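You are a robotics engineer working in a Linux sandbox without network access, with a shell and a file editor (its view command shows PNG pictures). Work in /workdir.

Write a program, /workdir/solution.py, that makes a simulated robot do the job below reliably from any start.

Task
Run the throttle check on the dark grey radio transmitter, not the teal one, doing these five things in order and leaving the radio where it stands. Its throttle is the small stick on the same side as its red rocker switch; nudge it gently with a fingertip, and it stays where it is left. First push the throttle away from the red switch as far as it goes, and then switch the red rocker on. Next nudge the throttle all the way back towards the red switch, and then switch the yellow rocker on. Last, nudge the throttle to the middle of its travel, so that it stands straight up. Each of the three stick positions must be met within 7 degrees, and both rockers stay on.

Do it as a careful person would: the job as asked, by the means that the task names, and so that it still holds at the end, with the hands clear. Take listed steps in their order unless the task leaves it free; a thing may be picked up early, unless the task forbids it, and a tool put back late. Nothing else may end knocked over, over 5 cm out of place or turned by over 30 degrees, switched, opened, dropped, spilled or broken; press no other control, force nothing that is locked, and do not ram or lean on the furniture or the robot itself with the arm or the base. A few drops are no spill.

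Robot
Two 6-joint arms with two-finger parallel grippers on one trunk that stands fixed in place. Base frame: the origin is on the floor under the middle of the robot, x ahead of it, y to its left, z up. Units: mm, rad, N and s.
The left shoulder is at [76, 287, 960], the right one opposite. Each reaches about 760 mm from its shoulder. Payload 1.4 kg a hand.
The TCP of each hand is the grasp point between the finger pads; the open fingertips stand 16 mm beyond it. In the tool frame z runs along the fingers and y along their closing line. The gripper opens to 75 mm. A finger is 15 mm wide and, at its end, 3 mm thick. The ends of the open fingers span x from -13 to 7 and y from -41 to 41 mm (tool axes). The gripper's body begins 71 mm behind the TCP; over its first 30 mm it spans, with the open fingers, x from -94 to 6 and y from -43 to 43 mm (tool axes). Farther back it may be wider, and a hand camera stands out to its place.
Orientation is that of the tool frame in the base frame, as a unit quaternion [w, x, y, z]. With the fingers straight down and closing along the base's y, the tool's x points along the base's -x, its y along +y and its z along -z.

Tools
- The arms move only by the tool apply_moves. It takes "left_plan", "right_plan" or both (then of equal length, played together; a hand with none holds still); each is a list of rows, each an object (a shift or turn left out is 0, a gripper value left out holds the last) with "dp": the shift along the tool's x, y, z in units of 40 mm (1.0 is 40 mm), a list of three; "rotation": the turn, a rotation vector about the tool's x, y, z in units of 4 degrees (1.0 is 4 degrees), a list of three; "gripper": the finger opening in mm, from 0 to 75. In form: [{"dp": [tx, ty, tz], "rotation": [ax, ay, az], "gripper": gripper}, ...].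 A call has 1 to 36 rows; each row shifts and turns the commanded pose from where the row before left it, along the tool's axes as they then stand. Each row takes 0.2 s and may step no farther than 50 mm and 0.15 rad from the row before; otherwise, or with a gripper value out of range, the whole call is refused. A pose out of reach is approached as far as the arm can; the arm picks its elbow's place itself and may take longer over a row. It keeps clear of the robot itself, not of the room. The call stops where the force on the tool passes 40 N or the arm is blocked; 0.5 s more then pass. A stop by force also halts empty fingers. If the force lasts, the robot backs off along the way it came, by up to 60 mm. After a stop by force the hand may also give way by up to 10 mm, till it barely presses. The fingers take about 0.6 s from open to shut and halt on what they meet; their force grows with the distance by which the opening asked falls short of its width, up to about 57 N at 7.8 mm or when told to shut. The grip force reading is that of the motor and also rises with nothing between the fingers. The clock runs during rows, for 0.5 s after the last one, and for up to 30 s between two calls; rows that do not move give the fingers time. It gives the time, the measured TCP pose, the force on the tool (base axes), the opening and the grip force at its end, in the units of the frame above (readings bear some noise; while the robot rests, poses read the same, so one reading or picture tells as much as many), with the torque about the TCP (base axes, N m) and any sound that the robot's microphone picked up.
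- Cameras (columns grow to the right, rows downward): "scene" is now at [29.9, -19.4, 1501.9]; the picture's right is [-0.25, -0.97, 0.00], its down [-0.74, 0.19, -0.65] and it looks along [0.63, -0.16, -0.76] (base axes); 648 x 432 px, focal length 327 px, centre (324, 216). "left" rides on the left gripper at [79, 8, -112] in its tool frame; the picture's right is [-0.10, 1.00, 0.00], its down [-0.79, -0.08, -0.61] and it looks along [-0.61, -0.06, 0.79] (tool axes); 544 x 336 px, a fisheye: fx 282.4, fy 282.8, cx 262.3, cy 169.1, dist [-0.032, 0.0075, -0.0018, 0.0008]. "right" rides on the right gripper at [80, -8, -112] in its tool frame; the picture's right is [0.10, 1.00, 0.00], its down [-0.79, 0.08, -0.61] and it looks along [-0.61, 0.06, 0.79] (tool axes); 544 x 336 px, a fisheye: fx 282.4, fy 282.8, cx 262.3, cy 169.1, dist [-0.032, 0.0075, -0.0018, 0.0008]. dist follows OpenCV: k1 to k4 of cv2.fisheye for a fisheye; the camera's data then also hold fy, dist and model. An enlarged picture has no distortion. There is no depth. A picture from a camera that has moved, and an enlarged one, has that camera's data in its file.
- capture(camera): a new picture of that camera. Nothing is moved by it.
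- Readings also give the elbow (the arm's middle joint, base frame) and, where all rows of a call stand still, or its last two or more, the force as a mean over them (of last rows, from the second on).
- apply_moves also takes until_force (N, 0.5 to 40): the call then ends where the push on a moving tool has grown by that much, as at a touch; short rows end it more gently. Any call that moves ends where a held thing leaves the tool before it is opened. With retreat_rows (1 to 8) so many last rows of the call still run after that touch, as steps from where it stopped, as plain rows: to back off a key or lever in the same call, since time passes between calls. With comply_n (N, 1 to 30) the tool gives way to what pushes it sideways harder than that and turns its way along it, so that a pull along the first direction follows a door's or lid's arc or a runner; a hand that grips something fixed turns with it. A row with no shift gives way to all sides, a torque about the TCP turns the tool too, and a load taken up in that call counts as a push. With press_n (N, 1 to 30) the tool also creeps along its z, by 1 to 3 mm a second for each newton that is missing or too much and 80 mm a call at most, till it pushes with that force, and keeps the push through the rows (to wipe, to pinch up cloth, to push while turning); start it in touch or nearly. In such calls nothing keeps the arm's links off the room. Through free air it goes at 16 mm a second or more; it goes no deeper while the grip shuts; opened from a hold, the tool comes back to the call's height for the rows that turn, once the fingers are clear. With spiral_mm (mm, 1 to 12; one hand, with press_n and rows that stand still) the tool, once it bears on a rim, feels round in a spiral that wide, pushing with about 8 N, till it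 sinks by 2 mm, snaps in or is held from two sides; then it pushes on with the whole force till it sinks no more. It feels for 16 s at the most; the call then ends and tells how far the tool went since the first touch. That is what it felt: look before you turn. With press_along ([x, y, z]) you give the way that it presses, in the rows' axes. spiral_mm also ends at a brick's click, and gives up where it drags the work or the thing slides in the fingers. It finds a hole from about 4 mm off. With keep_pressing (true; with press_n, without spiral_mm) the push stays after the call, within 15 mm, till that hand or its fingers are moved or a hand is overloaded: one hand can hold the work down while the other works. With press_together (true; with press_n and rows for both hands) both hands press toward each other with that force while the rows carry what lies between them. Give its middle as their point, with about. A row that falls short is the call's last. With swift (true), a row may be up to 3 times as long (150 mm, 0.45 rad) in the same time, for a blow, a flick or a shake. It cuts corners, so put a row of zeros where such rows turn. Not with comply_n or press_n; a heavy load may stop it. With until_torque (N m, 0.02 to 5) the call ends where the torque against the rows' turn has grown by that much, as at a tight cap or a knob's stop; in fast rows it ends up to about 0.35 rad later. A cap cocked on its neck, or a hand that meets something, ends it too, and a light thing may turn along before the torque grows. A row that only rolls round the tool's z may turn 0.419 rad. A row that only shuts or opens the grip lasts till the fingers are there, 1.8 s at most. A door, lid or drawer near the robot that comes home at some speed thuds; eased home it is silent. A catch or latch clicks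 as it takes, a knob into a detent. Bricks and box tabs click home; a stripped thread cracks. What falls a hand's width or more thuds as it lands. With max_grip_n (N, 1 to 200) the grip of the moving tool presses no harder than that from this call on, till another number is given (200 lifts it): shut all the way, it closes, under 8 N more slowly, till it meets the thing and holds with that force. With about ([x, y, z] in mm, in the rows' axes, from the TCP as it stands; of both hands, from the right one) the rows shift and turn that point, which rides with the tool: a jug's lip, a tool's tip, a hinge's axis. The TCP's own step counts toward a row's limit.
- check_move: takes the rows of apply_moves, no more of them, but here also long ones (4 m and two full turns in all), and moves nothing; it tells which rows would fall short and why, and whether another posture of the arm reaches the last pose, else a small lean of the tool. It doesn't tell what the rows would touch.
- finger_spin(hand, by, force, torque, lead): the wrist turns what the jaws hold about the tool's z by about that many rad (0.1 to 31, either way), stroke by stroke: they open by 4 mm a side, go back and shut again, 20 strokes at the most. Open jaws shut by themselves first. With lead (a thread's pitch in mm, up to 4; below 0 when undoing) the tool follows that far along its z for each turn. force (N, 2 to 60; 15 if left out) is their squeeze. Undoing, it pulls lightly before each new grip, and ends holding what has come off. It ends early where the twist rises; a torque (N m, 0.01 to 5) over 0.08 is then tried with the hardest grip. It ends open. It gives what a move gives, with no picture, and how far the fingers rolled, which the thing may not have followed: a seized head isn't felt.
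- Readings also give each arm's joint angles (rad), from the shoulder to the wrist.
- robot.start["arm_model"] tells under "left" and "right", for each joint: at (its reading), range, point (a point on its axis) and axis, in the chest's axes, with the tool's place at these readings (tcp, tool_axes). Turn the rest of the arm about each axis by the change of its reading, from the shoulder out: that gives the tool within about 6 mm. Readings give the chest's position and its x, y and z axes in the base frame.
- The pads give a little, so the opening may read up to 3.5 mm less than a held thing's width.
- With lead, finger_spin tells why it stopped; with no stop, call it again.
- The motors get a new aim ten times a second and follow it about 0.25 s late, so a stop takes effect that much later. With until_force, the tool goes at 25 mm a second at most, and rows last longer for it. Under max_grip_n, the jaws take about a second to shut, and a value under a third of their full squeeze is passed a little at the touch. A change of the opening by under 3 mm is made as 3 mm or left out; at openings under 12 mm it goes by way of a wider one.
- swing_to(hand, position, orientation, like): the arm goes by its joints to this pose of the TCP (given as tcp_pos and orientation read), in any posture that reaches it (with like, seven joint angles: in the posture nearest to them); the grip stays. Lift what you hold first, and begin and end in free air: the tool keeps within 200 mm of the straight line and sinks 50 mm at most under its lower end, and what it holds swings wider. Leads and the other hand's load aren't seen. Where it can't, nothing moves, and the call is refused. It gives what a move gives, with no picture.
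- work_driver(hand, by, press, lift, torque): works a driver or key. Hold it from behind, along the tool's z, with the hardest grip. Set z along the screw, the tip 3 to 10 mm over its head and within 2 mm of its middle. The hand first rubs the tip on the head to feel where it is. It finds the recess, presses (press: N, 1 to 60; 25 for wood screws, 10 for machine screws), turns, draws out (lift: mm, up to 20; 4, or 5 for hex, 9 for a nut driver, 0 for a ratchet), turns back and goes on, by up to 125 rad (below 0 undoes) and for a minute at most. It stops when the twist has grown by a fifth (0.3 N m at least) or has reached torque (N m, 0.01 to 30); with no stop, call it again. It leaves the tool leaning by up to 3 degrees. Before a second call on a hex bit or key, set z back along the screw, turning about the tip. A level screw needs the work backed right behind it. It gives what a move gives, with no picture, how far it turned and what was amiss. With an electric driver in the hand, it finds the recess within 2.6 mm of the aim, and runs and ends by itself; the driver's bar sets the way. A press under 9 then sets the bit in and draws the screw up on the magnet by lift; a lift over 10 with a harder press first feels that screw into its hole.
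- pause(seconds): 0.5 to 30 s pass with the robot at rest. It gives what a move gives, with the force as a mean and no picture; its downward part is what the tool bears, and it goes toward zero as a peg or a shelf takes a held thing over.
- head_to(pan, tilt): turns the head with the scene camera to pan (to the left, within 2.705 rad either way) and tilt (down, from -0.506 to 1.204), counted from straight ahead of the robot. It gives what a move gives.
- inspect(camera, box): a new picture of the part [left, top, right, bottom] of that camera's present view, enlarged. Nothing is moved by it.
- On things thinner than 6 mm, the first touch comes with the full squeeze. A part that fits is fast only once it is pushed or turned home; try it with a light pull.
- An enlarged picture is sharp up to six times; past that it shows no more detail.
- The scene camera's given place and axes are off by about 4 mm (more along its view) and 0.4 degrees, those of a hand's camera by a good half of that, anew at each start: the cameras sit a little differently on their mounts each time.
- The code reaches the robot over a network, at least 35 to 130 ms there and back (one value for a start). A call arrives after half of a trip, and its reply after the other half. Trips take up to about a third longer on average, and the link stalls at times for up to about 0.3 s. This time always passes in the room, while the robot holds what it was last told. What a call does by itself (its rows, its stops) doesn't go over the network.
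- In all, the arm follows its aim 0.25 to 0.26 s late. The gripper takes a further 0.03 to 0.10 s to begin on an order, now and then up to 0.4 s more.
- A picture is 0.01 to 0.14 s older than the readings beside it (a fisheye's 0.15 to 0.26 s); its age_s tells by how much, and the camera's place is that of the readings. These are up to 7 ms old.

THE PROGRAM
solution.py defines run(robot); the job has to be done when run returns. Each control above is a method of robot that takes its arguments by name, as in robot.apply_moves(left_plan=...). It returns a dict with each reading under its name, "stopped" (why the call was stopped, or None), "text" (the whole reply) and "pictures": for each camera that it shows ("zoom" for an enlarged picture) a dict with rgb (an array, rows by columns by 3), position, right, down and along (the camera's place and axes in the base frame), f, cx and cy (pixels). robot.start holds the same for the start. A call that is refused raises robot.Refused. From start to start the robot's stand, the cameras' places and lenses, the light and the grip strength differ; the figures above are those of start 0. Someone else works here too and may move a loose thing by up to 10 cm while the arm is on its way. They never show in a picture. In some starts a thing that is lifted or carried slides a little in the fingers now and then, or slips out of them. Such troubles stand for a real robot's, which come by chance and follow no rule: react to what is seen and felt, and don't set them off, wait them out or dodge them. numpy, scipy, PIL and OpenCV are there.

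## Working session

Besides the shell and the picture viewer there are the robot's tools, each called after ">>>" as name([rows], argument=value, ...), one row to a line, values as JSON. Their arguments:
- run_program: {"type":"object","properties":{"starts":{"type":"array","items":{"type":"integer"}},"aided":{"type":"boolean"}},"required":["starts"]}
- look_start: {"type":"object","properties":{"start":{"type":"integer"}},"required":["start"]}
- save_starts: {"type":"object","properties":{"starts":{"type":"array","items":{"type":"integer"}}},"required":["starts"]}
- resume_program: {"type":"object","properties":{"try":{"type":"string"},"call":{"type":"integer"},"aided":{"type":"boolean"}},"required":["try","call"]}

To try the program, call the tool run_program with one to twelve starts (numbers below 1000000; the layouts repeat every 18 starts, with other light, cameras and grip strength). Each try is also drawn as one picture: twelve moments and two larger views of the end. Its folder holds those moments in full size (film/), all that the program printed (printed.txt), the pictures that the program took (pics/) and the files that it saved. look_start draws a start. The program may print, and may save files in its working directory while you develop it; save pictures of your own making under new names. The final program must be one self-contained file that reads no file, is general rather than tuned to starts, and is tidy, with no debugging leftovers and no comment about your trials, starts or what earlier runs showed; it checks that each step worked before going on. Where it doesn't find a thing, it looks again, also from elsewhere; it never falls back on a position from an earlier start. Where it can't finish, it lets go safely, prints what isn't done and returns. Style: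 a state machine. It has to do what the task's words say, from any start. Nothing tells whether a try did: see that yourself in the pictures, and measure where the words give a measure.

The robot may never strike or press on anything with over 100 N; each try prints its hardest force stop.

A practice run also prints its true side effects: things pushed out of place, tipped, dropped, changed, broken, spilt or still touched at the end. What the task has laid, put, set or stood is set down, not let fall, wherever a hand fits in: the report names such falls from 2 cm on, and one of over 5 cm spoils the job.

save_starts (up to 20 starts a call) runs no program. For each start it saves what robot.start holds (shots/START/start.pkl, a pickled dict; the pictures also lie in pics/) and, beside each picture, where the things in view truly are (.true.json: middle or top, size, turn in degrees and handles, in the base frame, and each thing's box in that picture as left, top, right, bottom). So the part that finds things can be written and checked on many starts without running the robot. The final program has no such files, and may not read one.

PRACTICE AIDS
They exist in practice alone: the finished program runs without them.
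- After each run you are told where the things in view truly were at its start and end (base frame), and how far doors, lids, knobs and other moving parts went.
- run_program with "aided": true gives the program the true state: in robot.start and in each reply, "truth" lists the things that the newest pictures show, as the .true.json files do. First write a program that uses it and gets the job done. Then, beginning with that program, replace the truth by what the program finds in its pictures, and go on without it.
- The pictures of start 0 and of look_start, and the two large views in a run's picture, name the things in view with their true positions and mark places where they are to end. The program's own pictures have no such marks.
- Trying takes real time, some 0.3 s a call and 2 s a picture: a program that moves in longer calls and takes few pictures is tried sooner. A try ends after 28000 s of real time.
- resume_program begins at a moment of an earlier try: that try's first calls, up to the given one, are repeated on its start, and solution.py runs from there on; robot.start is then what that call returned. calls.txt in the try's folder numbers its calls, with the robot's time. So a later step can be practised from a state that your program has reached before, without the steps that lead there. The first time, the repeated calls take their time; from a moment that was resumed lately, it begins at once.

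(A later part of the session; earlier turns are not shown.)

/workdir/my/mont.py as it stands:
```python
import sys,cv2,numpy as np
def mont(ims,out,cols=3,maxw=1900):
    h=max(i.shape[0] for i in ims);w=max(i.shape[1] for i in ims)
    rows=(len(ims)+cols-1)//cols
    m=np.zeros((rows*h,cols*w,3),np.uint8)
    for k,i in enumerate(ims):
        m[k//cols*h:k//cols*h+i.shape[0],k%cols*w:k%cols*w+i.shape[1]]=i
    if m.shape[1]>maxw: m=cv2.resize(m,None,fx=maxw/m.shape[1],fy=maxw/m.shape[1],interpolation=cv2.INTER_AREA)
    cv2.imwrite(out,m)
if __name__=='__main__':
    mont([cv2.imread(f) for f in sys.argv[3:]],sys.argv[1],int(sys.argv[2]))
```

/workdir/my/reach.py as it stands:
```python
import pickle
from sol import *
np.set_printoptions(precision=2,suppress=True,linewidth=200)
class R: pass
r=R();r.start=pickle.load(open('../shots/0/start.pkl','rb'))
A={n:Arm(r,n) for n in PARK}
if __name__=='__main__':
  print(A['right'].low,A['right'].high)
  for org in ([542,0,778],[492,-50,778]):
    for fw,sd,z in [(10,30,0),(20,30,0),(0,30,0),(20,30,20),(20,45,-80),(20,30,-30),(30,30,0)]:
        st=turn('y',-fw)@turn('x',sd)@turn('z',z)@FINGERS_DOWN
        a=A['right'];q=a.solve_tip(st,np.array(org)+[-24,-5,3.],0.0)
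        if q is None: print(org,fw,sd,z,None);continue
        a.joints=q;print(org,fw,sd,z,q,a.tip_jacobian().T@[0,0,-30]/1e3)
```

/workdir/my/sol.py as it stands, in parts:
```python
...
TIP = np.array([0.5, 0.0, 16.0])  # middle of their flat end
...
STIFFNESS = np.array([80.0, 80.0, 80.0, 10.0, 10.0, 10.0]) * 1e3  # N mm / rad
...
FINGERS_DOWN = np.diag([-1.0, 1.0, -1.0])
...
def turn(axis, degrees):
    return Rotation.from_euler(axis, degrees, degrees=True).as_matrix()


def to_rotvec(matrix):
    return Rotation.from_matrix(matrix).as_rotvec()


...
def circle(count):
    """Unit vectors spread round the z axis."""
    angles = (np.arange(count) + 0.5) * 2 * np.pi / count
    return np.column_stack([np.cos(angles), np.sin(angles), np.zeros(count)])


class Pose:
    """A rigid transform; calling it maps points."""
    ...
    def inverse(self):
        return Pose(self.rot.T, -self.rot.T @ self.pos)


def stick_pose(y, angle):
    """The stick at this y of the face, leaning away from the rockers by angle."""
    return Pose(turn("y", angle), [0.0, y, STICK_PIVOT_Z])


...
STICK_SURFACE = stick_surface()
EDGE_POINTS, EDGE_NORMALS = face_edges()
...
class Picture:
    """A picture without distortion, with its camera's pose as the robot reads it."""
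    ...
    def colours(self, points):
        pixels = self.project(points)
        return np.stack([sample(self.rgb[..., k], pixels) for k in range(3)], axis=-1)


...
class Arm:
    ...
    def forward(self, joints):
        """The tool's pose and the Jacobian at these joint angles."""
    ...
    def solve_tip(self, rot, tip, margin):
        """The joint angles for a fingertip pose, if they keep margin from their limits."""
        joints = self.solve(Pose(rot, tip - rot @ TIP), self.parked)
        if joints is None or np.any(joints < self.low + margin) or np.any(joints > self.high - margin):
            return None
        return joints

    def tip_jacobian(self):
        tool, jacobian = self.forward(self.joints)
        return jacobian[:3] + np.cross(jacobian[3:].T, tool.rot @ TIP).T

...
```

View /workdir/my/m.png

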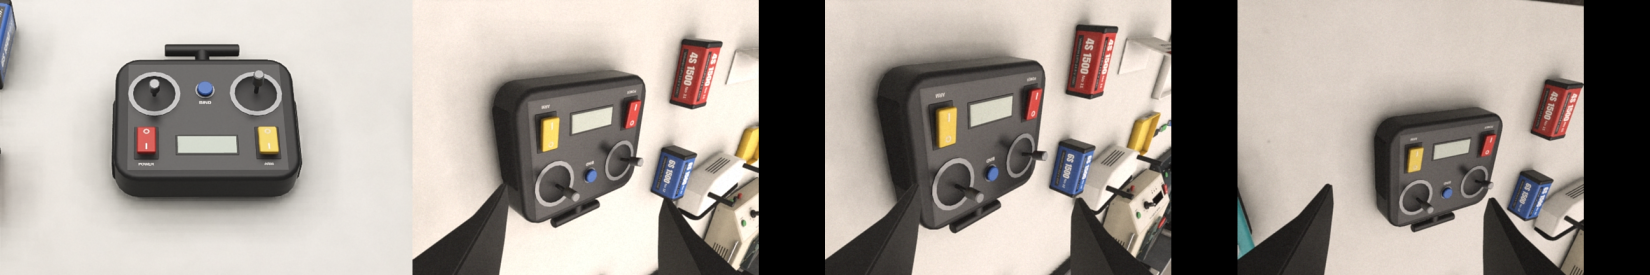

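>>> run_program(starts=[1], aided=true)

```text
start 1: the program ran to its end; ended at 38 s after 30 calls; force stops 0; side effects: none; picture: runs/016_start1/film.png
truly, at the start (base frame, mm): radio throttle stick middle [485.0, -5.0, 800.0], turned to -13.0 degrees (shut -26.0, open 26.0); radio power switch middle [442.0, 2.0, 783.0], turned to -7.0 degrees (shut -7.0, open 7.0); radio arm switch middle [442.0, -102.0, 783.0], turned to -7.0 degrees (shut -7.0, open 7.0); radio roll stick middle [492.0, -95.0, 801.0], turned to 0.0 degrees (shut -26.0, open 26.0); radio power switch middle [442.0, -298.0, 783.0], turned to -7.0 degrees (shut -7.0, open 7.0); battery pack middle [420.0, 150.0, 759.0], turned 0.0 degrees; radio bind button middle [496.0, -50.0, 781.0], slid to -0.0 (shut 0.0, open 3.0); radio transmitter middle [483.0, -50.0, 759.0], turned -90.0 degrees; radio throttle stick middle [479.0, -305.0, 797.0], turned to -26.0 degrees (shut -26.0, open 26.0); radio bind button middle [496.0, -350.0, 781.0], slid to -0.0 (shut 0.0, open 3.0); radio transmitter middle [483.0, -350.0, 759.0], turned -90.0 degrees; radio arm switch middle [442.0, -402.0, 783.0], turned to -7.0 degrees (shut -7.0, open 7.0); radio roll stick middle [492.0, -395.0, 801.0], turned to 0.0 degrees (shut -26.0, open 26.0); sign stand middle [423.0, 350.0, 781.0], turned -90.0 degrees; battery pack middle [560.0, 150.0, 762.0], turned -6.0 degrees
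truly, at the end (base frame, mm): radio throttle stick middle [485.0, -5.0, 800.0], turned to -13.0 degrees (shut -26.0, open 26.0); radio power switch middle [442.0, 2.0, 783.0], turned to -7.0 degrees (shut -7.0, open 7.0); radio arm switch middle [442.0, -102.0, 783.0], turned to -7.0 degrees (shut -7.0, open 7.0); radio power switch middle [442.0, -298.0, 783.0], turned to -7.0 degrees (shut -7.0, open 7.0); sign stand middle [423.0, 350.0, 781.0], turned -90.0 degrees; radio throttle stick middle [479.0, -305.0, 797.0], turned to -26.0 degrees (shut -26.0, open 26.0); radio arm switch middle [442.0, -402.0, 783.0], turned to -7.0 degrees (shut -7.0, open 7.0); battery pack middle [420.0, 150.0, 759.0], turned 0.0 degrees; radio roll stick middle [492.0, -395.0, 801.0], turned to 0.0 degrees (shut -26.0, open 26.0); radio transmitter middle [483.0, -350.0, 759.0], turned -90.0 degrees; radio roll stick middle [492.0, -95.0, 801.0], turned to -0.0 degrees (shut -26.0, open 26.0); radio transmitter middle [483.0, -50.0, 759.0], turned -90.0 degrees; radio bind button middle [496.0, -50.0, 781.0], slid to -0.0 (shut 0.0, open 3.0); battery pack middle [560.0, 150.0, 762.0], turned -6.0 degrees; video goggles middle [627.0, 309.0, 789.0], turned -80.0 degrees
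truly, parts that move: radio throttle stick turns from -26 (shut) to 26 (open) degrees: -13 at the start, -13 to -13 on the way, -13 at the end; radio power switch turns from -7 (shut) to 7 (open) degrees: -7 at the start, -7 to -7 on the way, -7 at the end; radio arm switch turns from -7 (shut) to 7 (open) degrees: -7 at the start, -7 to -7 on the way, -7 at the end; radio roll stick turns from -26 (shut) to 26 (open) degrees: 0 at the start, 0 to 0 on the way, -0 at the end; radio power switch turns from -7 (shut) to 7 (open) degrees: -7 at the start, -7 to -7 on the way, -7 at the end; radio bind button slides from 0 (shut) to 3 (open) mm: -0 at the start, -0 to -0 on the way, -0 at the end; radio throttle stick turns from -26 (shut) to 26 (open) degrees: -26 at the start, -26 to -26 on the way, -26 at the end; radio arm switch turns from -7 (shut) to 7 (open) degrees: -7 at the start, -7 to -7 on the way, -7 at the end
24 [  1. 110.  49. -50. 338. -74.] 107.0 0.35 [-0.4, 0.0, 21.6]
26 [ -2. 121.  51. -50. 367. -81.] 116.0 0.38 [2.2, -1.2, 23.1]
28 [  0. 130.  53. -56. 397. -84.] 124.0 0.41 [2.6, -0.4, 23.9]
30 [ -2. 138.  59. -62. 427. -92.] 133.0 0.44 [0.4, -1.0, 26.5]
32 [ -0. 143.  64. -70. 462. -96.] 141.0 0.47 [0.4, -0.2, 29.7]
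34 [  -3.  153.   68.  -73.  489. -104.] 149.0 0.5 [3.5, -1.1, 30.6]
36 stopped in row 2 (right hand): the arm was blocked (hand on something
```

```bash
cd /workdir/my; cat > fing.py <<'E'
import pickle
from rep import *
from mont import mont
L=pickle.load(open('../runs/010_start0/log.pkl','rb'))
R=[o for n,k,o in L if n=='look' and k=='right'][-1];T=Pose(*R['tip'])
P=Picture(L[51][2]['pictures']['zoom']);F=Pose(*L[52][2]['face'])
def rect(P,M,u0,u1,v0,v1,fn,sc=4):
    u,v=np.meshgrid(np.arange(u0,u1,1/sc),np.arange(v1,v0,-1/sc))
    im=np.nan_to_num(P.colours(M(np.stack(fn(u,v),-1))))
    im=np.ascontiguousarray((255*(im/255)**.6).astype(np.uint8)[...,::-1])
    for a in range(-200,200,10):
        for b in range(-200,200,10):
            if u0<=a<u1 and v0<b<=v1: cv2.circle(im,(int((a-u0)*sc),int((v1-b)*sc)),3 if a%50==0 and b%50==0 else 1,(0,0,255) if a or b else (0,255,0),-1)
    return im
a=rect(P,F@T,-110,20,-10,100,lambda u,v:(u,0*u,-v))
P2=Picture(L[29][2]['pictures']['zoom']);F2=Pose(*L[30][2]['face'])
b=rect(P2,F2,-40,90,-60,50,lambda u,v:(0*u-84.5,u,v))
c=rect(P,F,-60,70,-10,100,lambda u,v:(u,v,0*u-7))
mont([a,b,c],'m.png',3,1560)
for run in ('013_start0','013_start1','013_start2'):
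    L=pickle.load(open('../runs/%s/log.pkl'%run,'rb'));seen=set()
    for i,(n,k,o) in enumerate(L):
        if n=='look' and k not in seen:
            seen.add(k);r=L[i-3][2];w,x,y,z=r[k+'_orientation'];tool=Pose(Rotation.from_quat([x,y,z,w]).as_matrix(),r[k+'_tcp_pos'])
            print(run,k,'mount',tool.inverse()(Pose(*o['face'])(o['tip'][1]))-TIP,'face rot',np.degrees(to_rotvec(o['face'][0])),o['face'][1])
E
python fing.py
```

```text
013_start0 right mount [-0.1 -3.4 -1.9] face rot [-0.3 -0.3 -1.1] [543.8   1.5 778.3]
013_start0 left mount [-1.9  0.2  0.9] face rot [ 0.4 -4.1 -0.7] [543.5  -7.  776.4]
013_start1 right mount [ 5.6 -2.5 -4.8] face rot [ 0.9 -3.8  0.1] [489.1 -42.2 788.4]
013_start1 left mount [ 1.1 -0.8 -0.2] face rot [ 1.1  1.3 -1.8] [490.4 -52.  771.8]
013_start2 right mount [ 1.7 -2.1  0.9] face rot [-0.3 -2.  -0.2] [494.    7.  780.6]
013_start2 left mount [-2.6 -1.8  2.6] face rot [-0.7 -5.1 -2.9] [491.3  -5.7 779.7]
```

View /workdir/my/m.png

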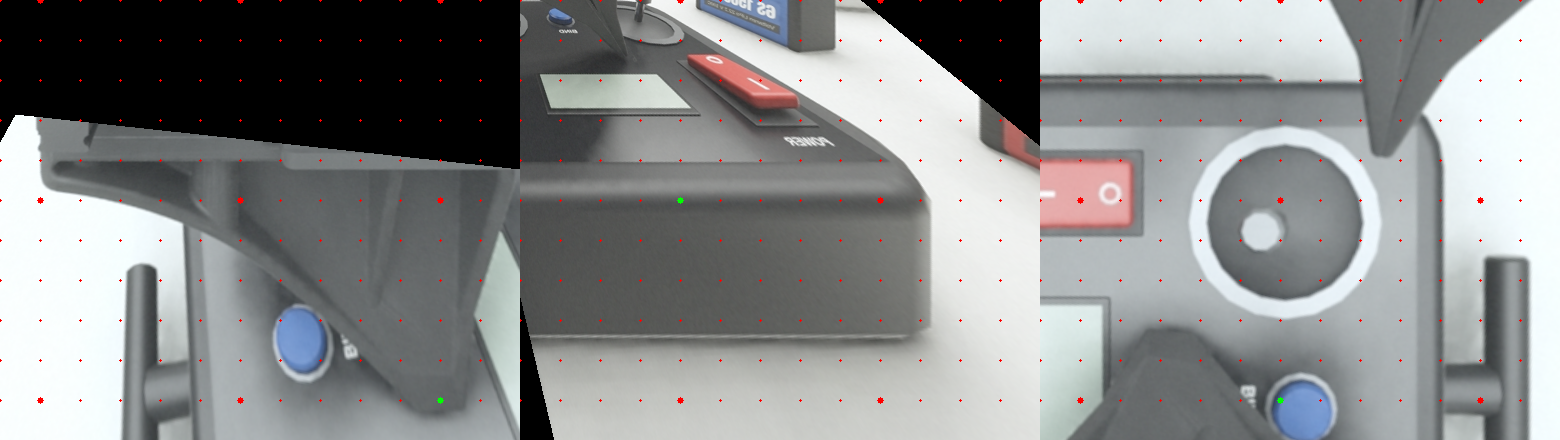

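```bash
cd /workdir/my; cat > geo.py <<'E'
from reach import *
from scipy.spatial import cKDTree,ConvexHull
V=lambda *x:np.array(x,float)
def st(side,fw,sd,sk): return turn('y',-fw)@turn('x',-side*sd)@turn('z',side*(90+sk))@FINGERS_DOWN
def pieces(gap):
    S=[(0,-5.5,2.2),(18,-25,5),(45,-52,15),(68,-92,18)];P=[]
    for g in (1,-1):
        for a,b in zip(S,S[1:]): P.append([(x,g*(gap/2+y),-s) for s,x0,t in(a,b) for x in(x0,5.5) for y in(0,t)])
    box=lambda x,y,s:[(i,j,-k) for k in s for i in x for j in y]
    return [np.array(p,float) for p in P+[box((-94,6),(-55,55),(68,87)),box((-94,6),(-43,43),(87,190)),box((0,70),(-15,15),(140,155)),box((58,104),(-28,28),(132,160))]]
def cloud(P):
    t=np.linspace(0,1,12);a,b,c=[g.ravel()[:,None] for g in np.meshgrid(t,t,t)]
    return np.vstack([sum(p[4*i+2*j+k]*(a if i else 1-a)*(b if j else 1-b)*(c if k else 1-c) for i in(0,1) for j in(0,1) for k in(0,1)) for p in P])
def hidden(eye,pts,P):
    t=np.linspace(.03,.93,120)[:,None,None];R=pts+(eye-pts)*t;h=np.zeros(len(pts),bool)
    for p in P:
        E=ConvexHull(p).equations;h|=((R@E[:,:3].T+E[:,3]).max(-1)<0).any(0)
    return h
def view(name,T,P,box,angle):
    s=1 if name=='left' else -1
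    C=T@Pose(np.array([[-.1*s,1,0],[-.79,-.08*s,-.61],[-.61,-.06*s,.79]]).T,V(79,8*s,-128))
    cap=stick_pose(45,angle)(circle(16)*4+[0,0,39.3]);pts=np.vstack([EDGE_POINTS,cap])
    l=C.inverse()(pts);r=np.linalg.norm(l[:,:2],axis=1,keepdims=True);px=V(262,169)+282*l[:,:2]/r*np.arctan2(r,l[:,2:])
    iv=((px>V(*box[:2])+6)&(px<V(*box[2:])-6)).all(1);v=iv&~hidden(C.pos,pts,P)
    return '%s in%d ringT%d ringR%d disp%d pan%d cap%d'%(name[0],iv[:-16].sum(),v[:80].sum(),v[80:160].sum(),v[160:216].sum(),v[216:272].sum(),v[272:].sum())
roll=stick_pose(-45,0)(STICK_SURFACE)
rock=np.array([(x,y*s,9) for x in range(-63,-36,2) for y in range(44,61,2) for s in(1,-1)]+[(4+x,y,4) for x in(-5,0,5) for y in(-5,0,5)])
bat=np.array([(x,y,z) for x in list(range(-110,-35,5))+list(range(30,105,5)) for y in range(183,220,5) for z in(6,-5,-15)])
def err(a,q,aim):
    d=a.forward(q)[0].inverse()@a.forward(aim)[0];return 'w%s a%.2f'%(((aim-q)[3:5]*1e3).round().astype(int),np.linalg.norm(to_rotvec(d.rot)))
def arm(name,T,F):
    a=A[name];o=[]
    for org in ([542,0,778],[492,-50,778],[492,0,778]):
        q=a.solve_tip(T.rot,V(*org)+T.pos,-.5)
        if q is None: o.append('none');continue
        a.joints=q;aim=q+a.tip_jacobian().T@F/STIFFNESS
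        o.append('el%.2f j4 %.2f j6 %.2f'%(min(q[2],aim[2]),aim[3],max(q[5],aim[5]))+(' '+err(a,q,aim) if org[0]>500 else ''))
    return ' | '.join(o)
def case(hn,H,gap,FH,pn,Rp,angles,way,FP,box=(130,0,390,260),pbox=None):
    PH=[H(p) for p in pieces(gap)];ch=cloud(PH);th=cKDTree(ch)
    print(' H',arm(hn,H,FH),'roll %d rock %d bat %d'%tuple(th.query(x)[0].min() for x in(roll,rock,bat)))
    for an in angles:
        T=Pose(Rp,stick_pose(45,an)([-way*7,0,33]));PP=[T(p) for p in pieces(0)];cp=cloud(PP);tp=cKDTree(cp)
        print('  %d hh %d Hstick %d'%(an,th.query(cp)[0].min(),th.query(stick_pose(45,an)(STICK_SURFACE))[0].min()),'roll %d rock %d bat %d'%tuple(tp.query(x)[0].min() for x in(roll,rock,bat)),view(hn,H,PH+PP,box,an),view(pn,T,PH+PP,pbox or box,an))
    print(' P',arm(pn,T,FP))
if __name__=='__main__':
    B=(100,20,424,336)
    for fw,sd,sk in [(50,0,-20),(50,15,-15),(40,15,-12)]:
        print('away',fw,sd,sk);case('left',Pose(st(1,-10,30,-4),V(8,54,-3)),66,V(-21,0,-15),'right',st(-1,fw,sd,sk),(26,-26),1,V(25,0,8),B)
    for fw in (2,14):
        print('back',fw);case('right',Pose(st(-1,18,18,-10),V(-57,32,-7)),58,V(23,0,-22),'left',st(1,fw,38,-8),(-26,26),-1,V(-25,0,4),B)
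E
python geo.py
```

```text
away 50 0 -20
 H el0.45 j4 1.73 j6 1.76 w[423 149] a0.67 | el1.06 j4 1.37 j6 1.90 | el1.15 j4 1.37 j6 1.78 roll 95 rock 10 bat 11
  26 hh 18 Hstick 27 roll 45 rock 26 bat 78 l in143 ringT53 ringR0 disp0 pan21 cap16 r in257 ringT38 ringR53 disp38 pan20 cap14
  -26 hh 7 Hstick 11 roll 61 rock 12 bat 86 l in143 ringT80 ringR0 disp6 pan22 cap16 r in272 ringT32 ringR44 disp56 pan21 cap10
 P el1.61 j4 -0.58 j6 1.85 w[-478  266] a0.84 | el1.97 j4 -0.76 j6 1.84 | el1.79 j4 -0.59 j6 1.92
away 50 15 -15
 H el0.45 j4 1.73 j6 1.76 w[423 149] a0.67 | el1.06 j4 1.37 j6 1.90 | el1.15 j4 1.37 j6 1.78 roll 95 rock 10 bat 11
  26 hh 22 Hstick 27 roll 22 rock 17 bat 115 l in143 ringT58 ringR0 disp0 pan25 cap16 r in257 ringT51 ringR20 disp32 pan14 cap13
  -26 hh 7 Hstick 11 roll 41 rock 13 bat 123 l in143 ringT80 ringR0 disp0 pan23 cap16 r in272 ringT36 ringR2 disp36 pan17 cap12
 P el1.76 j4 -0.89 j6 1.81 w[-489  280] a0.84 | el2.10 j4 -1.08 j6 1.79 | el1.96 j4 -0.95 j6 1.86
away 40 15 -12
 H el0.45 j4 1.73 j6 1.76 w[423 149] a0.67 | el1.06 j4 1.37 j6 1.90 | el1.15 j4 1.37 j6 1.78 roll 95 rock 10 bat 11
  26 hh 24 Hstick 27 roll 23 rock 24 bat 131 l in143 ringT57 ringR0 disp0 pan26 cap16 r in257 ringT58 ringR14 disp35 pan9 cap16
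  -26 hh 7 Hstick 11 roll 38 rock 14 bat 134 l in143 ringT80 ringR0 disp0 pan24 cap16 r in272 ringT37 ringR0 disp38 pan20 cap12
 P el1.63 j4 -0.64 j6 1.93 w[-528  281] a0.88 | el1.98 j4 -0.82 j6 1.90 | el1.84 j4 -0.71 j6 1.98
back 2
 H el1.61 j4 0.10 j6 1.98 w[-176  385] a0.46 | el1.96 j4 -0.09 j6 1.94 | el1.85 j4 0.01 j6 2.04 roll 15 rock 5 bat 141
  -26 hh 21 Hstick 13 roll 80 rock 30 bat 18 r in272 ringT55 ringR0 disp42 pan24 cap16 l in206 ringT60 ringR33 disp21 pan29 cap16
  26 hh 48 Hstick 31 roll 82 rock 40 bat 22 r in272 ringT71 ringR0 disp42 pan29 cap16 l in167 ringT71 ringR17 disp11 pan25 cap12
 P el0.96 j4 1.26 j6 1.69 w[ 446 -188] a0.52 | el1.33 j4 0.96 j6 1.84 | el1.39 j4 1.03 j6 1.72
back 14
 H el1.61 j4 0.10 j6 1.98 w[-176  385] a0.46 | el1.96 j4 -0.09 j6 1.94 | el1.85 j4 0.01 j6 2.04 roll 15 rock 5 bat 141
  -26 hh 11 Hstick 13 roll 81 rock 30 bat 13 r in272 ringT54 ringR0 disp42 pan24 cap16 l in190 ringT60 ringR19 disp32 pan29 cap16
  26 hh 34 Hstick 31 roll 82 rock 40 bat 21 r in272 ringT71 ringR0 disp42 pan29 cap13 l in145 ringT78 ringR8 disp22 pan19 cap12
 P el1.31 j4 0.84 j6 1.69 w[ 413 -251] a0.54 | el1.58 j4 0.60 j6 1.83 | el1.64 j4 0.65 j6 1.72
```

```bash
cd /workdir && sed -n 1,365p my/sol.py
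```

```text
"""Throttle check on the dark grey radio transmitter, as a state machine.

The head camera finds the radio. The shut fingers of one hand then serve as a
fingertip, steered by that hand's camera: each picture gives the pose of the
radio's face, and with it the fingertip's place on the radio and the angles of
the stick and the rockers.

Face frame: the origin lies on the top face midway between the two sticks, x
leads away from the rockers and z up. Lengths are in mm, the angles of the
controls in degrees and those of the joints in rad.
"""
import itertools
from enum import Enum, auto

import cv2
import numpy as np
from scipy import ndimage
from scipy.optimize import least_squares
from scipy.spatial.transform import Rotation

# The radio's build, in the face frame.
STICK_Y, STICK_PIVOT_Z, STICK_TRAVEL = 45.0, -8.0, 26.0
SHAFT_RADIUS, KNOB_RADIUS, KNOB_SPAN = 2.0, 4.8, (26.0, 38.5)
CAP_RADIUS, CAP_HEIGHT = 3.9, 39.3
RING_INNER, RING_OUTER, RING_Z = 18.66, 22.88, 1.4
ROCKER_X, ROCKER_Y, ROCKER_PIVOT_Z, ROCKER_TOP_Z = -50.0, 52.0, 4.0, 7.5
BUTTON = np.array([4.0, 0.0, 4.0])
DISPLAY = (-60.1, -43.9, 25.1, 1.2)  # from x, to x, half width, height
PANEL = (-76.0, 32.0, 68.0, 0.0)

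# The shut fingers, in the tool frame.
TIP = np.array([0.5, 0.0, 16.0])  # middle of their flat end
TIP_CORNER = np.array([6.0, 0.0, 16.0])  # the corner that the hand camera sees
TIP_HALF_WIDTH, TIP_HALF_THICKNESS = 5.5, 2.2
TIP_TAPER, TIP_FLARE = 0.16, 1.0  # growth of half thickness and of width per mm
CORNER_OUTSET = 1.6  # from a finger's pad to its corner

# The arms.
JOINTS = [0, 1, 3, 4, 5, 6]  # the readings that belong to real joints
FINE_JOINTS = [1, 4, 5]  # shoulder lift, wrist swing and wrist roll
FRICTION_LAG = np.array([3.5, 13.5, 8.0, 5.5, 5.0, 4.0]) * 1e-3
STIFFNESS = np.array([80.0, 80.0, 80.0, 10.0, 10.0, 10.0]) * 1e3  # N mm / rad
JOINT_MARGIN = np.array([0.2, 0.2, 0.65, 0.2, 0.2, 0.22])
FINGERS_DOWN = np.diag([-1.0, 1.0, -1.0])
PARK = {"left": (260.0, 300.0, 1016.0), "right": (260.0, -300.0, 1016.0)}

# Looking and working.
HEAD_VIEWS = [(0.0, 0.98), (0.45, 0.9), (-0.45, 0.9), (0.0, 0.7)]
HAND_BOX = [130, 0, 390, 260]
HOVER_Z = 58.0
PRESS_LEVER = 8.0
PRESS_FORCES = (8.0, 15.0, 23.0, 30.0)
STICK_TOLERANCE = 3.5
MAX_SETBACKS = 6


class Setback(Exception):
    """A step cannot go on before the hands are cleared and the radio is found anew."""


# ---------------------------------------------------------------- geometry

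def turn(axis, degrees):
    return Rotation.from_euler(axis, degrees, degrees=True).as_matrix()


def to_rotvec(matrix):
    return Rotation.from_matrix(matrix).as_rotvec()


def from_rotvec(vector):
    return Rotation.from_rotvec(vector).as_matrix()


def circle(count):
    """Unit vectors spread round the z axis."""
    angles = (np.arange(count) + 0.5) * 2 * np.pi / count
    return np.column_stack([np.cos(angles), np.sin(angles), np.zeros(count)])


class Pose:
    """A rigid transform; calling it maps points."""

    def __init__(self, rot, pos):
        self.rot, self.pos = np.asarray(rot, float), np.asarray(pos, float)

    def __call__(self, points):
        return np.asarray(points, float) @ self.rot.T + self.pos

    def __matmul__(self, other):
        return Pose(self.rot @ other.rot, self(other.pos))

    def inverse(self):
        return Pose(self.rot.T, -self.rot.T @ self.pos)


def stick_pose(y, angle):
    """The stick at this y of the face, leaning away from the rockers by angle."""
    return Pose(turn("y", angle), [0.0, y, STICK_PIVOT_Z])


def stick_surface():
    shaft = [circle(16) * SHAFT_RADIUS + [0, 0, h] for h in np.arange(10.0, KNOB_SPAN[0])]
    knob = [circle(16) * KNOB_RADIUS + [0, 0, h] for h in np.linspace(*KNOB_SPAN, 16)]
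    return np.vstack(shaft + knob)


def face_edges():
    """Points on the face's fixed edges, each with the direction to its brighter side."""
    points, normals = [], []
    for y in (STICK_Y, -STICK_Y):
        for radius, bright in ((RING_OUTER, -1), (RING_INNER, 1)):
            points.extend(circle(40) * radius + [0, y, RING_Z])
            normals.extend(circle(40) * bright)
    for near, far, half_width, z in (DISPLAY, PANEL):
        middle, half_length = (near + far) / 2, (far - near) / 2
        for side, t in itertools.product((1, -1), np.linspace(-0.85, 0.85, 14)):
            points += [(middle + side * half_length, t * half_width, z),
                       (middle + t * half_length, side * half_width, z)]
            normals += [(-side, 0, 0), (0, -side, 0)]
    return np.array(points, float), np.array(normals, float)


STICK_SURFACE = stick_surface()
EDGE_POINTS, EDGE_NORMALS = face_edges()


def touch_x(stick, tip_rot, tip_y, tip_z, way):
    """The x at which a fingertip moving along way * x first meets the stick, or None."""
    xs = way * np.arange(-45.0, 30.0, 0.1)
    local = (stick(STICK_SURFACE) - [0.0, tip_y, tip_z]) @ tip_rot
    local = local - xs[:, None, None] * tip_rot[0]
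    behind = -local[..., 2]
    hits = ((behind > 0)
            & (np.abs(local[..., 1]) < TIP_HALF_THICKNESS + TIP_TAPER * behind)
            & (local[..., 0] < TIP_HALF_WIDTH)
            & (local[..., 0] > -TIP_HALF_WIDTH - TIP_FLARE * behind)).any(axis=1)
    return xs[hits.argmax()] if hits.any() else None


def stroke_z(angle, way):
    """The fingertip's height: it rises with the knob's leading rim, so as not to wedge it."""
    lean = np.radians(max(0.0, 7.0 - way * angle))
    return KNOB_SPAN[1] * np.cos(lean) + STICK_PIVOT_Z - 10.0


# ------------------------------------------------------------------ vision

class Picture:
    """A picture without distortion, with its camera's pose as the robot reads it."""

    def __init__(self, data):
        self.rgb = np.ascontiguousarray(data["rgb"], dtype=np.uint8)
        axes = np.column_stack([data["right"], data["down"], data["along"]])
        self.pose = Pose(from_rotvec(to_rotvec(axes)), data["position"])
        self.f, self.centre = data["f"], np.array([data["cx"], data["cy"]])
        self.grey = self.rgb.astype(np.float32).mean(axis=2)
        self.log_grey = np.log(cv2.GaussianBlur(self.grey, (0, 0), 0.8) + 8.0)

    def project(self, points):
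        local = self.pose.inverse()(points)
        return self.centre + self.f * local[..., :2] / local[..., 2:]

    def ray(self, pixel):
        return self.pose.rot @ np.append((pixel - self.centre) / self.f, 1.0)

    def colours(self, points):
        pixels = self.project(points)
        return np.stack([sample(self.rgb[..., k], pixels) for k in range(3)], axis=-1)


def sample(image, pixels):
    """Interpolated values, NaN outside the image."""
    return ndimage.map_coordinates(image, [pixels[..., 1], pixels[..., 0]],
                                   output=float, order=1, cval=np.nan)


def colour_spots(picture, least_area):
    """The middles of the red, yellow and blue patches, largest first."""
    hue, saturation, value = cv2.split(cv2.cvtColor(picture.rgb, cv2.COLOR_RGB2HSV))
    masks = {"red": ((hue < 9) | (hue > 168)) & (saturation > 95) & (value > 70),
             "yellow": (hue > 15) & (hue < 38) & (saturation > 70) & (value > 90),
             "blue": (hue > 100) & (hue < 122) & (saturation > 70) & (value > 80)}
    spots = {}
    for name, mask in masks.items():
        _, _, stats, middles = cv2.connectedComponentsWithStats(mask.astype(np.uint8))
        areas = stats[1:, cv2.CC_STAT_AREA]
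        spots[name] = [middles[1 + k] for k in np.argsort(-areas) if areas[k] >= least_area]
    return spots


def level_pose(picture, pixels, points):
    """The level face pose that shows two points of the face at two pixels, or None."""
    rays = np.array([picture.ray(pixel) for pixel in pixels])
    if rays[:, 2].max() > -0.1:
        return None
    rays /= -rays[:, 2:]
    seen, known = rays[1] - rays[0], np.subtract(points[1], points[0])
    drop = np.linalg.norm(known) / max(np.linalg.norm(seen), 1e-6)
    rot = turn("z", np.degrees(np.arctan2(seen[1], seen[0]) - np.arctan2(known[1], known[0])))
    return Pose(rot, picture.pose.pos + drop * rays[0] - rot @ points[0])


def face_guesses(picture, heights):
    """Face poses within a span of heights, as pairs of coloured patches suggest them."""
    spots = colour_spots(picture, 60)
    for side in (1, -1):
        places = {"red": np.array([ROCKER_X, side * ROCKER_Y, ROCKER_TOP_Z - 1]),
                  "yellow": np.array([ROCKER_X, -side * ROCKER_Y, ROCKER_TOP_Z - 1]),
                  "blue": BUTTON}
        for first, second in itertools.combinations(places, 2):
            for pixels in itertools.product(spots[first][:5], spots[second][:5]):
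                guess = level_pose(picture, pixels, (places[first], places[second]))
                if guess is not None and heights[0] < guess.pos[2] < heights[1]:
                    yield guess


def match_edges(picture, face, reach, half):
    """Seeks the face's edges within reach (mm) of where the pose puts them.

    Gives the points found, their pixels, the edges' normals in mm per pixel, and
    how many points were in view.
    """
    used = half * EDGE_POINTS[:, 1] >= 0
    points, normals = EDGE_POINTS[used], EDGE_NORMALS[used]
    pixels = picture.project(face(points))
    along = picture.project(face(points + np.cross(normals, [0, 0, 1]))) - pixels
    across = picture.project(face(points + normals)) - pixels
    normals = along[:, ::-1] * [1, -1] / np.linalg.norm(along, axis=1, keepdims=True)
    scale = (normals * across).sum(axis=1, keepdims=True)
    normals, scale = normals * np.sign(scale), np.maximum(np.abs(scale), 0.05)
    span = int(min(reach * np.median(scale), 40)) + 3
    steps = np.arange(-span, span + 1)
    profiles = sample(picture.log_grey, pixels[:, None] + normals[:, None] * steps[:, None])
    in_view = ~np.isnan(profiles).any(axis=1)
    profiles = np.exp(np.nan_to_num(profiles))
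    slopes = profiles[:, 2:] - profiles[:, :-2]
    peak = slopes[:, 1:-1].argmax(axis=1) + 1
    before, top, after = (slopes[np.arange(len(peak)), peak + k] for k in (-1, 0, 1))
    found = in_view & (top > 5) & (top > before) & (top > after)
    offset = steps[peak + 1] + 0.5 * (before - after) / np.minimum(before - 2 * top + after, -1e-6)
    pixels = pixels + normals * offset[:, None]
    return points[found], pixels[found], (normals / scale)[found], in_view.sum()


def fit_face(picture, face, half):
    """Refines a guessed pose on the face's edges; None where they don't bear it out."""
    def changed(change):
        return face @ Pose(from_rotvec(change[3:] / 100), change[:3])

    def misfit(change):
        return ((picture.project(changed(change)(points)) - pixels) * normals).sum(axis=1)

    for reach in (4.0, 4.0, 3.0, 2.0, 1.0, 0.7):
        points, pixels, normals, in_view = match_edges(picture, face, reach, half)
        if len(points) < 60:
            return None
        fit = least_squares(misfit, np.zeros(6), loss="cauchy", f_scale=reach / 4, max_nfev=20)
        face = changed(fit.x)
    agreeing = (np.abs(fit.fun) < 0.3).sum()
    level = face.rot[2, 2] > np.cos(np.radians(14))
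    return face if level and agreeing >= max(60 if half else 90, 0.5 * in_view) else None


def is_dark_grey(picture, face):
    patch = [(x, y, 0.0) for x in range(-36, -14, 4) for y in range(-28, 29, 4)]
    colours = picture.colours(face(patch))
    colours = colours[~np.isnan(colours[:, 0])]
    if len(colours) == 0:
        return False
    colour = np.median(colours, axis=0)
    return np.ptp(colour) < 0.3 * colour.max()


def find_face(picture, heights, expected=None, half=0):
    """The pose of the dark grey radio's face in this picture, or None."""
    for guess in itertools.chain([expected] if expected else [], face_guesses(picture, heights)):
        face = fit_face(picture, guess, half)
        if face is not None and is_dark_grey(picture, face):
            return face
    return None


def red_side(picture, face):
    """The sign of the red rocker's y on the face."""
    colours = picture.colours(face([(ROCKER_X, y, ROCKER_TOP_Z) for y in (ROCKER_Y, -ROCKER_Y)]))
    greenness = colours[:, 1] / (colours[:, 0] + 1)
    return 1 if greenness[0] < greenness[1] else -1


def stick_angle(picture, face, y):
    """The stick's lean, from the bright cap on its knob; None where that isn't seen."""
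    angles = np.arange(-STICK_TRAVEL - 3, STICK_TRAVEL + 3, 0.2)
    rings = np.array([circle(32) * radius + [0, 0, CAP_HEIGHT]
                      for radius in (CAP_RADIUS / 2, CAP_RADIUS - 0.45, CAP_RADIUS + 0.45)])
    points = np.array([(face @ stick_pose(y, angle))(rings) for angle in angles])
    core, inside, outside = sample(picture.log_grey, picture.project(points)).transpose(1, 0, 2)
    evidence = np.tanh((inside - outside - np.abs(inside - core)) / 0.2)
    scores = np.nan_to_num(np.maximum(evidence, -0.1)).mean(axis=1)
    best = scores.argmax()
    rival = scores[np.abs(angles - angles[best]) > 5].max()
    return angles[best] if scores[best] > max(0.25, 1.3 * rival) else None


def rocker_angle(picture, face, y):
    """The rocker's tilt (above 0 is on), from its outline; None where that is hidden."""
    pivot = np.array([ROCKER_X, y, ROCKER_PIVOT_Z])
    gx, gy = np.mgrid[-21:21:0.125, -17:17:0.125]
    grid = np.stack([gx, gy, np.zeros_like(gx)], axis=-1)
    colours = np.nan_to_num(picture.colours(face(grid + pivot)))
    chroma = colours[..., 0] - colours[..., 2]
    ground, paint = np.percentile(chroma, [40, 90])
    if paint - ground < 25:
        return None
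    labels, _ = ndimage.label(chroma > (ground + paint) / 2)
    patch = labels == 1 + np.bincount(labels.ravel())[1:].argmax()
    directions = circle(24).T
    extents = (grid[patch] @ directions).max(axis=0)
    eye = face.inverse()(picture.pose.pos) - pivot
    core = np.array(list(itertools.product((-11.6, 11.6), (-6.1, 6.1), (0.6, 1.65))))
    angles = np.arange(-12.0, 12.1, 0.5)
    misfits = []
    for angle in angles:
        sight = core @ turn("y", -angle).T - eye
        outline = eye - sight * eye[2] / sight[:, 2:]
        misfits.append(np.std((outline @ directions).max(axis=0) - extents))
    return angles[np.argmin(misfits)] if min(misfits) < 0.3 else None


def finger_corner(picture, pixel):
    """The top corner of an open finger near this pixel; None unless it stands out cleanly."""
    half, zoom = 34, 4
    patch = cv2.getRectSubPix(picture.grey, (2 * half + 1, 2 * half + 1), tuple(map(float, pixel)))
    patch = cv2.resize(patch, None, fx=zoom, fy=zoom, interpolation=cv2.INTER_CUBIC)
    dark, bright = np.percentile(patch, [1, 65])
    labels, count = ndimage.label(patch < (dark + bright) / 2)
    on_bottom = np.bincount(labels[-1], minlength=count + 1)[1:]
    if bright < 1.6 * dark or not on_bottom.any():
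        return None
    rows, columns = np.nonzero(labels == 1 + on_bottom.argmax())
    top = rows.min()
    width = (rows == top + 6 * zoom).sum() / zoom
    if top == 0 or not 8 < width < 22:
        return None
    end = rows < top + 4 * zoom
    corner = np.array([columns[end].mean(), rows[end].mean() - 2 * zoom])
    return (corner + 0.5) / zoom - 0.5 - half + pixel


def mount_error(picture, tool, gap):
    """How far the open fingers appear from their places (tool axes), or None."""
    spread = np.array([0.0, gap + 2 * CORNER_OUTSET, 0.0])
    corners = [finger_corner(picture, picture.project(tool(TIP_CORNER + k * spread)))
               for k in (0.5, -0.5)]
    if any(corner is None for corner in corners):
        return None
    rays = np.array([picture.ray(corner) for corner in corners]) @ tool.rot
    system = rays.T * [1, -1]
    depths = np.linalg.lstsq(system, spread, rcond=None)[0]
    error = tool.inverse()(picture.pose.pos) + depths @ rays / 2 - TIP_CORNER
    sound = np.linalg.norm(system @ depths - spread) < 1.2 and np.linalg.norm(error) < 13
    return error if sound else None


# -------------------------------------------------------------------- arms
```

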